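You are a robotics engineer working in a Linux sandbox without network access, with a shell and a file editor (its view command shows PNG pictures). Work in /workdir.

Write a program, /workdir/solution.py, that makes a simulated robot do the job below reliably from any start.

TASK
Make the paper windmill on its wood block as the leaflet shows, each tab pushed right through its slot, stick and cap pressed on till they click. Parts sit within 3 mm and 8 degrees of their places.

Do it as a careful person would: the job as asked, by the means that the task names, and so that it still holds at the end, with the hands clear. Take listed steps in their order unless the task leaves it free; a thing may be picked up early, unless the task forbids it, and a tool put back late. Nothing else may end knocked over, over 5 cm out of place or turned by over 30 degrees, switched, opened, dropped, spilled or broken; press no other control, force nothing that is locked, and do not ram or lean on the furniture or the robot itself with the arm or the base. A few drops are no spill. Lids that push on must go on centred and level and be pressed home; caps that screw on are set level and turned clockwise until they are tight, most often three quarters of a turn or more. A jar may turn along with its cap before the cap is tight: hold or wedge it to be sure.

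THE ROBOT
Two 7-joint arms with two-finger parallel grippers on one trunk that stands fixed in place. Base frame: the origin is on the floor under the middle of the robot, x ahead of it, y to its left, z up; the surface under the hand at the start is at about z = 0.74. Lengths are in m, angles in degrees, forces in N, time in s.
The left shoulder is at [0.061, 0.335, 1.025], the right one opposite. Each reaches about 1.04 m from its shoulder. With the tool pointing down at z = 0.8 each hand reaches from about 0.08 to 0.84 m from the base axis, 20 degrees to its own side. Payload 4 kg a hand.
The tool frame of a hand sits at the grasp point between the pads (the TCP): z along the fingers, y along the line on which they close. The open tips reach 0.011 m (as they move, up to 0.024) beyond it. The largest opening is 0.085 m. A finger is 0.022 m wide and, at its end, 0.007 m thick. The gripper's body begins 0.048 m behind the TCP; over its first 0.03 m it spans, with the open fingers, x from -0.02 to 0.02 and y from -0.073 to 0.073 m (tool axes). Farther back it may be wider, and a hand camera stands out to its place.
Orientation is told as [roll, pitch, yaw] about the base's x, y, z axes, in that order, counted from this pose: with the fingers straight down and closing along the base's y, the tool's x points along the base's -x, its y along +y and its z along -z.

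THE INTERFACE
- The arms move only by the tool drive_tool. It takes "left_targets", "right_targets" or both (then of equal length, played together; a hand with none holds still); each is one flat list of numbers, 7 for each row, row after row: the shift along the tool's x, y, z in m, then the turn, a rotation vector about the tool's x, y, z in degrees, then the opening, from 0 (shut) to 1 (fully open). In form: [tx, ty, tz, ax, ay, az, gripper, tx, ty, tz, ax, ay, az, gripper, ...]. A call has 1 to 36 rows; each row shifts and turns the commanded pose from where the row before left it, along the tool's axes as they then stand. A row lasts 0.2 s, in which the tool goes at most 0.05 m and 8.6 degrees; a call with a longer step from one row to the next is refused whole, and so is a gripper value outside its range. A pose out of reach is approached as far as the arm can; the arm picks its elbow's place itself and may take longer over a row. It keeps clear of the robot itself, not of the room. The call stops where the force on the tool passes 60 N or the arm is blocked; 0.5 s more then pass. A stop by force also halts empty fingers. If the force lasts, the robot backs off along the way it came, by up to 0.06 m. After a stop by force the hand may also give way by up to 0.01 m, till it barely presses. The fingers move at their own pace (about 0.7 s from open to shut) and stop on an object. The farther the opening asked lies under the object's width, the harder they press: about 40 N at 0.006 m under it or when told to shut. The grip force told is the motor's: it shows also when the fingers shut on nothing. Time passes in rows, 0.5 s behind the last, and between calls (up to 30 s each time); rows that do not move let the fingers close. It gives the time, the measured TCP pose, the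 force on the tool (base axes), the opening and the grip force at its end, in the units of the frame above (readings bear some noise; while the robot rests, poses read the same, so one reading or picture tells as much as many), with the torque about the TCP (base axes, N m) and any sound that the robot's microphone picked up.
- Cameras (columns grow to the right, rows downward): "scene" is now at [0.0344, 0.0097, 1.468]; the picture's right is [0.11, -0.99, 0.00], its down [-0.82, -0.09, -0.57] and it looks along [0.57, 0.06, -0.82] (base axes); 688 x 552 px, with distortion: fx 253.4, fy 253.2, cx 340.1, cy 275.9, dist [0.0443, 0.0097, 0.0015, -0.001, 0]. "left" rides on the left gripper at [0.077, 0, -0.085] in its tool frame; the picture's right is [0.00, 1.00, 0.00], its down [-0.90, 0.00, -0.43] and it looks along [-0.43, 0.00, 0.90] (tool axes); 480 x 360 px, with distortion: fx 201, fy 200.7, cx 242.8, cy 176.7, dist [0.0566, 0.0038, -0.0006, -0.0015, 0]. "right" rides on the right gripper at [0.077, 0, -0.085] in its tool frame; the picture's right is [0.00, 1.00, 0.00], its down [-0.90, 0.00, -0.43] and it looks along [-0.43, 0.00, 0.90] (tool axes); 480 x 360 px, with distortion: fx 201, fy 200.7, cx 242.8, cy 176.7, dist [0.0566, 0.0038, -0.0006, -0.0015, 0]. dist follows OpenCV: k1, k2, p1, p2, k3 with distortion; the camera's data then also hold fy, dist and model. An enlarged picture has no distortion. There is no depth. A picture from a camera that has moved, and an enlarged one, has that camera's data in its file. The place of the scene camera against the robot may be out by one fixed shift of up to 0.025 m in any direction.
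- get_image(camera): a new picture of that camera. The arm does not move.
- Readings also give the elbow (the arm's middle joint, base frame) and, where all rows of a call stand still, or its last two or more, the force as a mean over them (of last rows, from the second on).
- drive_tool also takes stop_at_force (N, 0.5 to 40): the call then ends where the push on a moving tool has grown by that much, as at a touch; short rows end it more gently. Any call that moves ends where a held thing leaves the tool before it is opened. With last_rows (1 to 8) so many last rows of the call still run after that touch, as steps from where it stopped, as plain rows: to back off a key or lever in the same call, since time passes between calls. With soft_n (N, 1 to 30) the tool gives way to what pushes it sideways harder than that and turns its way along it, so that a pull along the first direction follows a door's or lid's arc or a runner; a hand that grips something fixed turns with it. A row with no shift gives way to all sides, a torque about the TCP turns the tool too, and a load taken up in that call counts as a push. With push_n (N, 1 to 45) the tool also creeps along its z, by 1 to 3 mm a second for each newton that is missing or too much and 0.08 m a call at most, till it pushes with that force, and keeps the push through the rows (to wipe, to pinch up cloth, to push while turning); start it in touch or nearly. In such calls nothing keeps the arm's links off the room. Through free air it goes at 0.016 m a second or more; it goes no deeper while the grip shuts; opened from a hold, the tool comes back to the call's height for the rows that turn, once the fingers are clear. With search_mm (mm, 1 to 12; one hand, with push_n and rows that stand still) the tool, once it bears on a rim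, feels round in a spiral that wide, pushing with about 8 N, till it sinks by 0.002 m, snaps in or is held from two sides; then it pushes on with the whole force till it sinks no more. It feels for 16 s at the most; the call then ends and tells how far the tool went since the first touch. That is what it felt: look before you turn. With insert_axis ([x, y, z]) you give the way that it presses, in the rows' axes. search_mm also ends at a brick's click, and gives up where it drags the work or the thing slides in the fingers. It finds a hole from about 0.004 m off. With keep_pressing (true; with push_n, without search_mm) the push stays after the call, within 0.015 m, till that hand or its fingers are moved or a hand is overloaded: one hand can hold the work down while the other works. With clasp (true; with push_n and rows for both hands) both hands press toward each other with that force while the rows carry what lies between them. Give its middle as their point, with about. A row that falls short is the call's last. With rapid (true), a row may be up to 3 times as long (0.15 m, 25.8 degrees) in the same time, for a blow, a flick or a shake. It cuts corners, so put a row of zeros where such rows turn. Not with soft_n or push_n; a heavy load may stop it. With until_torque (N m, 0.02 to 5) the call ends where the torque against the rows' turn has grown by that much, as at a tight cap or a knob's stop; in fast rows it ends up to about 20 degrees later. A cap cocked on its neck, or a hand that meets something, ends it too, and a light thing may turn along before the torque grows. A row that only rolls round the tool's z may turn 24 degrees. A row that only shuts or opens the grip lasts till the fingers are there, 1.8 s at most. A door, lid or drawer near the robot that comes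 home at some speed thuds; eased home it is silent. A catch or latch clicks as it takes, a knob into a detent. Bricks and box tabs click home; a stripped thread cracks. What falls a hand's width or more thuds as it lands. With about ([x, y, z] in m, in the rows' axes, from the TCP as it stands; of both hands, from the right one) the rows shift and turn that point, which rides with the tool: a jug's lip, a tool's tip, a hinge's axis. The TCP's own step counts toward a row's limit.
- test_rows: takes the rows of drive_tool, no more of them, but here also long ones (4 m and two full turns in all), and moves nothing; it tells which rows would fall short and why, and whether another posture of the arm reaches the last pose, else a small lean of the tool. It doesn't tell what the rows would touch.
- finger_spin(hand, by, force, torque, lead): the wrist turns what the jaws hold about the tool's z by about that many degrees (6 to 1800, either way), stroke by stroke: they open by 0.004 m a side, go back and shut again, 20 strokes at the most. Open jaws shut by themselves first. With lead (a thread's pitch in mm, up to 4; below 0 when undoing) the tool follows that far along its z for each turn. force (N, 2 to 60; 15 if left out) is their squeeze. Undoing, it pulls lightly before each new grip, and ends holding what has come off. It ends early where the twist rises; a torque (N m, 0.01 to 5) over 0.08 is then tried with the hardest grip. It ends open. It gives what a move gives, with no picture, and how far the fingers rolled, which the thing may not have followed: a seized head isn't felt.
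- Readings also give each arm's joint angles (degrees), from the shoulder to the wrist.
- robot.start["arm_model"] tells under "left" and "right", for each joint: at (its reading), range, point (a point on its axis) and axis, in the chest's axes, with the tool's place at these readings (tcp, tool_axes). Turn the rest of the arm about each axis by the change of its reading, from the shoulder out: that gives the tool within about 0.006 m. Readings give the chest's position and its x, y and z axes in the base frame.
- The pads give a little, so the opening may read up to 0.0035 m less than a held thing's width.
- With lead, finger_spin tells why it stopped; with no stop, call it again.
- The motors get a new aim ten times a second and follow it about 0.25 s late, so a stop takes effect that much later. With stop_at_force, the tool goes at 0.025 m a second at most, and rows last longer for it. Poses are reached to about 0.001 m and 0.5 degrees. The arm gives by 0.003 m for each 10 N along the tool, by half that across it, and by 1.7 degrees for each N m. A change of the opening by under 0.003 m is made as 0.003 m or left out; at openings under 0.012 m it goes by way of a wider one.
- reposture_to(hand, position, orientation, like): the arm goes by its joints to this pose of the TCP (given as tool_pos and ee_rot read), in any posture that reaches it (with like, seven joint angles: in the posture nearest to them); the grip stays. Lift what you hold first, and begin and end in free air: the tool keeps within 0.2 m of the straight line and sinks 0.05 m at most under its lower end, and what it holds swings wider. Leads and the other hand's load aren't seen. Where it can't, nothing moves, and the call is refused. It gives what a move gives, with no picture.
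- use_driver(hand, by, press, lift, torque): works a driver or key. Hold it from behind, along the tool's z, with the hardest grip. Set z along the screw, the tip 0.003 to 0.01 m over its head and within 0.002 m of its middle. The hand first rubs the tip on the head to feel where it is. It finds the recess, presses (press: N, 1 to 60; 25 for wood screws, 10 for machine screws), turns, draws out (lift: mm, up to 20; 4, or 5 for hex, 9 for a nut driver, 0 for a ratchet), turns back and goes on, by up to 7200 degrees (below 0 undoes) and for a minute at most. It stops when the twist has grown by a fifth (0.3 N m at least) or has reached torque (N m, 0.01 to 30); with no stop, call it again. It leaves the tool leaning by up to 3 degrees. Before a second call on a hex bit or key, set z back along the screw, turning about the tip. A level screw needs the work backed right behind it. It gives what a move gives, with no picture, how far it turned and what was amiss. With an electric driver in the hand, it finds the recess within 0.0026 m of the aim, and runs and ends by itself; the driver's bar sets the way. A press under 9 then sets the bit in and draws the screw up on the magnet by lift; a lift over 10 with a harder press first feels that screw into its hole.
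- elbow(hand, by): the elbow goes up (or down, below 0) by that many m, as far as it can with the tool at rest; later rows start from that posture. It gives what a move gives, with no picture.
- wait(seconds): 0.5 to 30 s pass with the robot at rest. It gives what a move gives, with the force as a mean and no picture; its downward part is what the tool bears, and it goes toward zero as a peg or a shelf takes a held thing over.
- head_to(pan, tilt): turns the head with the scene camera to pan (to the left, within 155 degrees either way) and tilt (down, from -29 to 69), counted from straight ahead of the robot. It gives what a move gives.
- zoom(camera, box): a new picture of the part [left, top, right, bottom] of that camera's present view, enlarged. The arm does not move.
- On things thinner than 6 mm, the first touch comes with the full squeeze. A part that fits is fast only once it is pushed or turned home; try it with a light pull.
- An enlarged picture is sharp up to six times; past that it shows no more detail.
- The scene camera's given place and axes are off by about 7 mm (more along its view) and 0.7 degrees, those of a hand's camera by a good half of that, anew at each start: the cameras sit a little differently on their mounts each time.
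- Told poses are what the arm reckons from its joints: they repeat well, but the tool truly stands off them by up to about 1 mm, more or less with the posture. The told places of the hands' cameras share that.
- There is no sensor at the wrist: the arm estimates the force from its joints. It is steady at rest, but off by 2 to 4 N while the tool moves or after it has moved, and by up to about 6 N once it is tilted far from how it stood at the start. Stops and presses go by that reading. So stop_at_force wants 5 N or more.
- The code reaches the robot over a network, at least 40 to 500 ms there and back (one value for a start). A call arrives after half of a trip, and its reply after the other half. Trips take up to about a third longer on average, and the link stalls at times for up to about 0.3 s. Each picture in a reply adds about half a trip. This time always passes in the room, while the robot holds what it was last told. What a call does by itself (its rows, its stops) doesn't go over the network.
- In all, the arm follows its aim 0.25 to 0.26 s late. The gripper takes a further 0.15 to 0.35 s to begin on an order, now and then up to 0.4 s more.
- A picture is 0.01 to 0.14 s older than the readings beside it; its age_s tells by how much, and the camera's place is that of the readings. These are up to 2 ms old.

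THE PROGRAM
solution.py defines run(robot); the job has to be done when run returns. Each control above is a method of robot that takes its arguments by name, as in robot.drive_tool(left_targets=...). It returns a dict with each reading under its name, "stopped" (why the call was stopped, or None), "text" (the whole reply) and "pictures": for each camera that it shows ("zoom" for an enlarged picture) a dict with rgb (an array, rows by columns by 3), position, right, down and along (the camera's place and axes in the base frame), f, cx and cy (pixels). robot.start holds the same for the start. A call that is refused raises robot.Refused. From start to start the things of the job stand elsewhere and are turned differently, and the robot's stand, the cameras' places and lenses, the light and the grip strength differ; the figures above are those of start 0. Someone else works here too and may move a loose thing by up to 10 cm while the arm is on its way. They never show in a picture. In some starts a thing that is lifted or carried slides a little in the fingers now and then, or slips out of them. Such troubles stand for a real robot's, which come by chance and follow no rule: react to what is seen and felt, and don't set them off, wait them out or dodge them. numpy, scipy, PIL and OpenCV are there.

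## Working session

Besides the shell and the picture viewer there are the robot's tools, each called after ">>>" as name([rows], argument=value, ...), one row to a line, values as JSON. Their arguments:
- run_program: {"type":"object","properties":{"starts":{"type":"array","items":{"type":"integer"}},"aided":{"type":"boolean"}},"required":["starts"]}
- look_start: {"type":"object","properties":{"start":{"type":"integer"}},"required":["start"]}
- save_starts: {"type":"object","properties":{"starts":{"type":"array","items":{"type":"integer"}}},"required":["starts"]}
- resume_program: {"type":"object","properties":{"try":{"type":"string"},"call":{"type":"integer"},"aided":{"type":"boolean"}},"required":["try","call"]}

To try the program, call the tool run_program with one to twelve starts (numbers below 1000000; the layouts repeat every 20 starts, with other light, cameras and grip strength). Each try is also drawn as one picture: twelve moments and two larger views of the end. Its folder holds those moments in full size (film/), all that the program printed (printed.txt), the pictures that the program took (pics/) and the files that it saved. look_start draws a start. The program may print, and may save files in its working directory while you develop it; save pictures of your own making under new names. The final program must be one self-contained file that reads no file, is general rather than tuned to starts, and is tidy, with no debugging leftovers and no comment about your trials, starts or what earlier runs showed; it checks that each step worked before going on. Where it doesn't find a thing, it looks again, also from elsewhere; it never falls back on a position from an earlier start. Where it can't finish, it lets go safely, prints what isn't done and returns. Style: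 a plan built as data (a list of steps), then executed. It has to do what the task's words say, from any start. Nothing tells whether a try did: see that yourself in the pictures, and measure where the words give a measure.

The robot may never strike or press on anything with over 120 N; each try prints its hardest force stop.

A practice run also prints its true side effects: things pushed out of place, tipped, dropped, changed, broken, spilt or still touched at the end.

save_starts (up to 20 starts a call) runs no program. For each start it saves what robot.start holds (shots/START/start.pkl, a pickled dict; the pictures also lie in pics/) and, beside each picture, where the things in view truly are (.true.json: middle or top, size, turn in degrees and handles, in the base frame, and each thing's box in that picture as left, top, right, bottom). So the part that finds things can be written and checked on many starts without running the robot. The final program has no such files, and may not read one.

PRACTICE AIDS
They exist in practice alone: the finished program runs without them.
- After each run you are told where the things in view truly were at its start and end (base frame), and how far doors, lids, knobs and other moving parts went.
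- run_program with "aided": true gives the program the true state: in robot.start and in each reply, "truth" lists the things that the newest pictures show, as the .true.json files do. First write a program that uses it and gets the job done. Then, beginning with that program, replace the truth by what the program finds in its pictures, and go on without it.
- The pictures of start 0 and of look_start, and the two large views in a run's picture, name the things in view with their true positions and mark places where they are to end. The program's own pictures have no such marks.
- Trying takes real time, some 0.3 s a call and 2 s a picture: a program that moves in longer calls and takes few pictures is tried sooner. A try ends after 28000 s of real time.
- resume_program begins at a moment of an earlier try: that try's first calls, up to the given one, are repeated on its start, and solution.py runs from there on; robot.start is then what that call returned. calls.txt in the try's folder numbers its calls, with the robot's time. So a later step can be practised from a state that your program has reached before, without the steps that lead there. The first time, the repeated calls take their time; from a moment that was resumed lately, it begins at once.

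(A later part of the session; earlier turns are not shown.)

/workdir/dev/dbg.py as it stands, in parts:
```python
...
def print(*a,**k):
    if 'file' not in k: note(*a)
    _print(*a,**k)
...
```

```bash
cd /workdir && tail -32 runs/059_start103/solution.py | cut -c1-220; echo ======; tail -25 runs/060_start103/solution.py | cut -c1-220
```

```text
    return job
def hinges(job,tag):
    l=job.link.readings; d={t['name']:t for t in l.get('truth',[])}
    n=('first','second','third','fourth')[job.now]
    g=lambda k:d.get('windmill card %s %s'%(n,k),{}).get('now')
    c=d.get('windmill card',{})
    note(str(tag)[:14],*([g('vane'),g('tip'),'tilt',c.get('tilt')] if d else []),'F',round(float(np.linalg.norm(l['right_wrist_force'])),1),'clicks',job.link.clicks,'L',l['left_wrist_force'])
BLOB=None
FIRST,LAST=0,99
MODEL={'left': {'at': [27.79, 29.92, 61.87, 73.27, -26.12, 91.37, -150.14], 'range': [[-175.0, 175.0], [-126.0, 126.0], [-175.0, 175.0], [2.0, 145.0], [-175.0, 175.0], [-117.0, 117.0], [-175.0, 175.0]], 'point': [[0.06, 
PICS={}
def run(robot):
    robot.start['arm_model']=MODEL; robot.start['pictures']=PICS
    link=Link(robot); R=Hand(link,'right'); L=Hand(link,'left'); R.gap=0; L.gap=9
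    u=heading(R.reading('ee_rot')[2]+90); p0=R.pose; l0=L.tcp; A=np.column_stack([u,np.cross(UP,u),UP])
    def rep(k):
        print(k,link.readings['t'],'R',(R.pose.tip-p0.tip)@A,R.reading('wrist_force')@A,'L',(L.tcp-l0)@A,L.reading('wrist_force')@A,L.reading('torque')@A,L.width,L.reading('joint angles')-q0)
    q0=L.reading('joint angles'); inner=link.call
    def call(control,**a):
        if MODE=='B' and 'right_targets' in a: a['left_targets']=([0.]*6+[9/85])*(len(a['right_targets'])//7)
        return inner(control,**a)
    link.call=call
    def sample(n):
        for i in range(n):
            link.call('drive_tool',right_targets=[0.]*7); rep('   ')
    def to(k): return R.move(shifted(p0,-k*u-UP*0.35*k),step=2)
    if MODE=='C': L.grip(13); rep('opened')
    for k in (6,10,11,12,13,16,19):
        to(k); rep(k)
        if k in(11,13): sample(2)
        if L.reading('wrist_force')[2]<8: break
MODE='B'
======
PICS={}
def run(robot):
    robot.start['arm_model']=MODEL; robot.start['pictures']=PICS
    link=Link(robot); R=Hand(link,'right'); L=Hand(link,'left'); R.gap=0; L.gap=9
    u=heading(R.reading('ee_rot')[2]+90); p0=R.pose; l0=L.tcp; A=np.column_stack([u,np.cross(UP,u),UP])
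    def tilt():
        d={t['name'][14:]:t for t in link.call('get_image',camera='right').get('truth',[])}
        return d.get('second vane',{}).get('now'),d.get('',{}).get('tilt')
    def rep(k):
        print(k,link.readings['t'],'R',(R.pose.tip-p0.tip)@A,R.reading('wrist_force')@A,'L',(L.tcp-l0)@A,L.reading('wrist_force')@A,L.reading('torque')@A,tilt())
    q0=L.reading('joint angles'); inner=link.call
    def call(control,**a):
        if MODE=='B' and 'right_targets' in a: a['left_targets']=([0.]*6+[9/85])*(len(a['right_targets'])//7)
        return inner(control,**a)
    link.call=call
    def sample(n):
        for i in range(n):
            link.call('drive_tool',right_targets=[0.]*7); rep('   ')
    def to(k): return R.move(shifted(p0,-k*u-UP*SLOPE*k),step=2)
    if MODE=='C': L.grip(13); rep('opened')
    for k in (6,10,11,12,13,16,19):
        to(k); rep(k)
        if k in(11,13): sample(2)
        if L.reading('wrist_force')[2]<8: break
MODE='A';SLOPE=0.1
```

```bash
cd /workdir && cmp solution.py /tmp/sol_073.py && echo SAME && wc -l solution.py && ls runs | tail -14 && ls runs/073_start138 && python3 -c "import ast;ast.parse(open('solution.py').read());print('parses')"
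```

```text
SAME
1848 solution.py
072_start134
072_start135
073_start136
073_start137
073_start138
073_start139
073_start140
073_start141
073_start142
073_start143
073_start144
073_start145
073_start146
073_start147
calls.txt
film
film.png
pics
printed.txt
solution.py
parses
```

```bash
cd /workdir && grep -n -i -E "open\(|pickle|truth|imwrite|\.save\(|start[0-9]|trial|earlier run|debug" solution.py | head -30; echo ---; grep -n "print(" solution.py; echo ---; tail -120 solution.py
```

```text
---
1827:            print(f"While letting go: {trouble}.")
1836:            print(f"Trying to {step.what}: {trouble}.")
1846:            print("Not done: " + "; ".join(left.what for left in PLAN[index:]) + ".")
1848:    print("The windmill is finished.")
---
            (crease_tip_again if again else crease_tip)(job, vane)
            crease_vane(job, vane)
            if not stands_creased(*see_vane(job, number)):
                raise Failed("the creases did not take")
        tuck(job, quarter_turned(job.hub, number))
    wedge(job, number)


# ---------------------------------------------------------------- finishing

def loose_tabs(angles, least=THROUGH_ANGLE - 2):
    return np.flatnonzero(angles < least).tolist()


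def true_up(job):
    """Turn the wheel to stand as on the leaflet, and fold again any vane whose tab has worked loose."""
    for least in (WEDGED_ANGLE - 3, THROUGH_ANGLE - 2, THROUGH_ANGLE - 2):
        let_up(job)
        turn_card(job, facing(job.board) - 45)
        loose = loose_tabs(fold_angles(*see_hub(job)), least)
        if not loose:
            return
        for number in loose:
            fold_vane(job, number)
    raise Failed("the tabs do not stay in their slots")


def see_wheel(job):
    """Look straight down on the folded wheel, whose middle is where the pin now stands."""
    view = job.look_down(job.left, job.card.origin, attitude(PLACING_AZIMUTH, LEAN), 100, 230)
    job.card = insist(find_wheel(view, job.card, job.shade), "the wheel")
    job.pin = at_height(job.card.origin, job.pin[2])
    return view


def press_cap(job):
    press_home(job, job.pin + UP * (CAP_REST + 1 + CAP.height), attitude(PLACING_AZIMUTH, LEAN), "the cap")


def check_windmill(job):
    """See that the cap and the tabs are in place and the wheel stands as it should, and take the hands away."""
    view = see_wheel(job)
    if loose_tabs(fold_angles(view, job.card)):
        raise Failed("a tab is out of its slot")
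    if not on_pin(job, view, CAP, CAP_REST):
        raise Failed("the cap is not on the pin")
    let_up(job)
    if abs(wrap(facing(job.board) - 45 - facing(job.card))) > 5:
        turn_card(job, facing(job.board) - 45)
    job.right.travel(PARKED, job.clear_height)
    job.left.travel(shifted(job.left.pose, vec(0, 80, 100)))


# ---------------------------------------------------------------- the plan

Step = namedtuple("Step", "what action arguments")
TRIES = 4

PLAN = [
    Step("find the card and the board", find_work, ()),
    Step("set the stick on the handle's pegs", set_stick, ()),
    Step("press the stick on", press_stick, ()),
    Step("find the pin", locate_pin, ()),
    Step("hold the handle down", hold_handle, ()),
    Step("put the first bead on the pin", thread_part, (BEAD, 0.0)),
    Step("let the handle go", let_handle_go, ()),
    Step("see that nothing lies on the card", clear_card, ()),
    Step("put the card on the pin", thread_card, ()),
    Step("feel that the handle lies in its pockets", hold_handle, ()),
    Step("see that the card lies on the bead", see_threaded_card, ()),
    Step("measure the card on the pin", measure_card, ()),
    *(Step(f"fold vane {number + 1} and push its tab through its slot", fold_vane, (number,)) for number in range(4)),
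    Step("turn the wheel to stand as on the leaflet", true_up, ()),
    Step("hold the handle down again", hold_handle, ()),
    Step("find the pin in the wheel", see_wheel, ()),
    Step("put the second bead on the pin", thread_part, (BEAD, BEAD_REST)),
    Step("put the cap on the pin", thread_part, (CAP, CAP_REST)),
    Step("press the cap on", press_cap, ()),
    Step("let the handle go again", let_handle_go, ()),
    Step("check the windmill", check_windmill, ()),
]


def let_go(job, hands):
    """Put back what these hands still hold, and lift them off the work."""
    for hand in hands:
        try:
            if hand.pressing:
                hand.ease_off()
            if hand.taken_at is not None and hand.width > hand.gap + 0.5:
                hand.travel(shifted(hand.taken_at, UP * 8), job.clear_height)
                hand.bear_down(shifted(hand.taken_at, UP * 1), 2)
            if hand.taken_at is not None:
                hand.release(hand.gap + 16)
                hand.go(drawn_back(hand.pose, 35), step=6)
            if job.board is not None and hand.pose.tip[2] < job.clear_height - 5:
                hand.rise(job.clear_height - hand.pose.tip[2], 20)
        except Failed as trouble:
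            print(f"While letting go: {trouble}.")


def perform(job, step):
    for _ in range(TRIES):
        try:
            step.action(job, *step.arguments)
            return True
        except Failed as trouble:
            print(f"Trying to {step.what}: {trouble}.")
            let_go(job, [hand for hand in (job.right, job.left) if not hand.pressing])
    return False


def run(robot):
    job = Job(robot)
    for index, step in enumerate(PLAN):
        if not perform(job, step):
            let_go(job, (job.right, job.left))
            print("Not done: " + "; ".join(left.what for left in PLAN[index:]) + ".")
            return
    print("The windmill is finished.")
```

View /workdir/runs/073_start139/film.png

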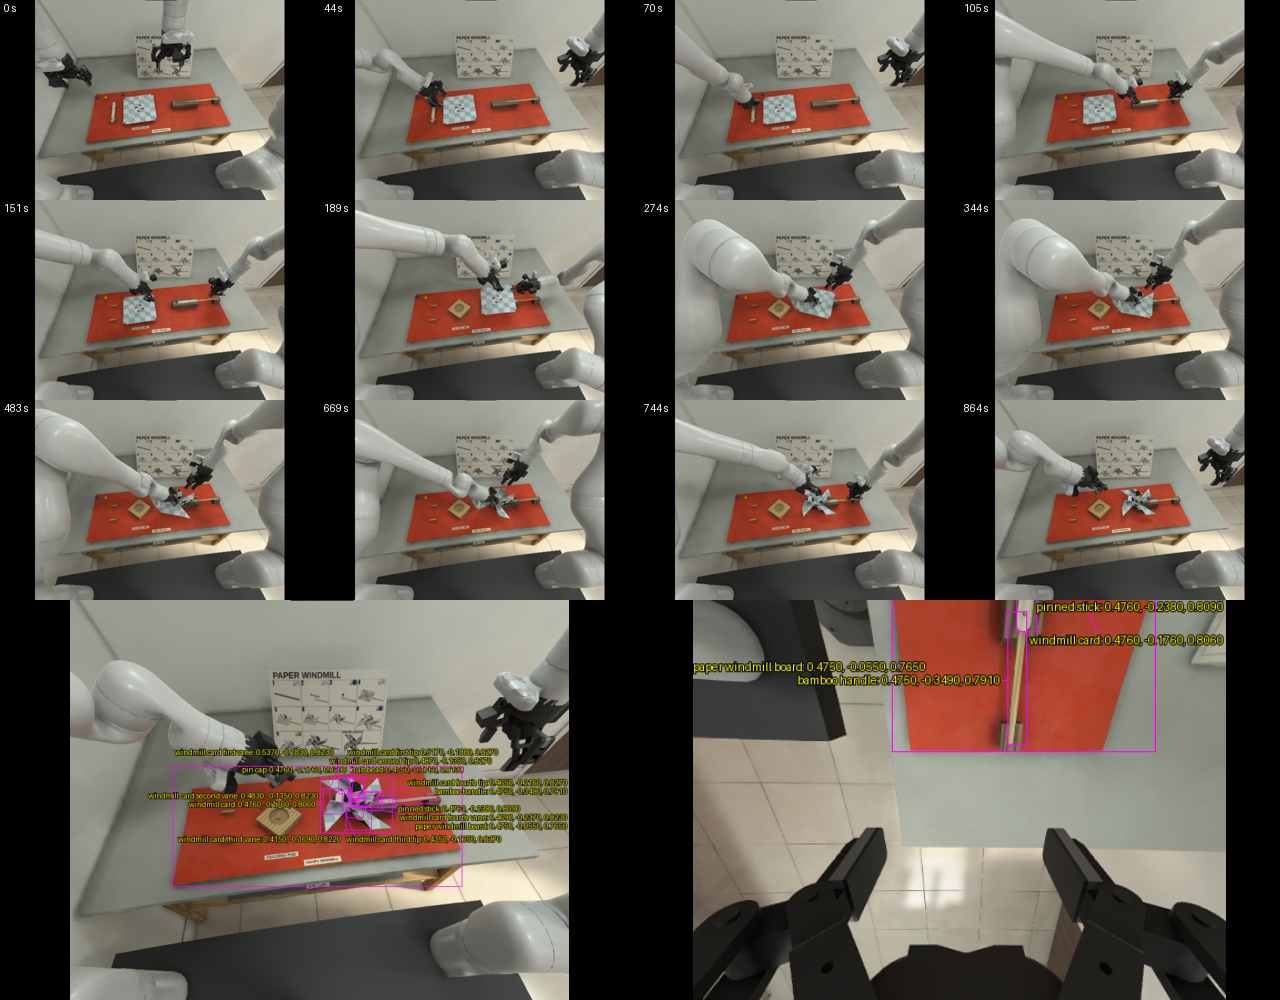

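```bash
cd /workdir && for s in $(seq 136 147); do echo "== $s"; cat runs/073_start$s/printed.txt; done
```

```text
== 136
The windmill is finished.
== 137
The windmill is finished.
== 138
Trying to fold vane 4 and push its tab through its slot: the right hand was stopped on its way: stopped in row 9 (left hand): the force on the tool passed its limit at 60 N (the readings are from after the stop); the commanded pose is now the measured one.
The windmill is finished.
== 139
Trying to fold vane 2 and push its tab through its slot: the right hand was stopped on its way: stopped in row 14 (left hand): the force on the tool passed its limit at 60 N (the readings are from after the stop); the commanded pose is now the measured one.
Trying to fold vane 2 and push its tab through its slot: the right hand was stopped on its way: stopped in row 12 (left hand): the force on the tool passed its limit at 60 N (the readings are from after the stop); the commanded pose is now the measured one.
Trying to fold vane 3 and push its tab through its slot: the right hand was stopped on its way: stopped in row 3 (left hand): the force on the tool passed its limit at 60 N (the readings are from after the stop); the commanded pose is now the measured one.
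The windmill is finished.
== 140
The windmill is finished.
== 141
The windmill is finished.
== 142
The windmill is finished.
== 143
The windmill is finished.
== 144
Trying to fold vane 2 and push its tab through its slot: the right hand was stopped on its way: stopped in row 14 (left hand): the force on the tool passed its limit at 60 N (the readings are from after the stop); the commanded pose is now the measured one.
Trying to fold vane 3 and push its tab through its slot: the right hand was stopped on its way: stopped in row 1 (left hand): the force on the tool passed its limit at 60 N (the readings are from after the stop); the commanded pose is now the measured one.
The windmill is finished.
== 145
Trying to fold vane 4 and push its tab through its slot: the right hand was stopped on its way: stopped in row 3 (left hand): the force on the tool passed its limit at 60 N (the readings are from after the stop); the commanded pose is now the measured one.
The windmill is finished.
== 146
The windmill is finished.
== 147
The windmill is finished.
```

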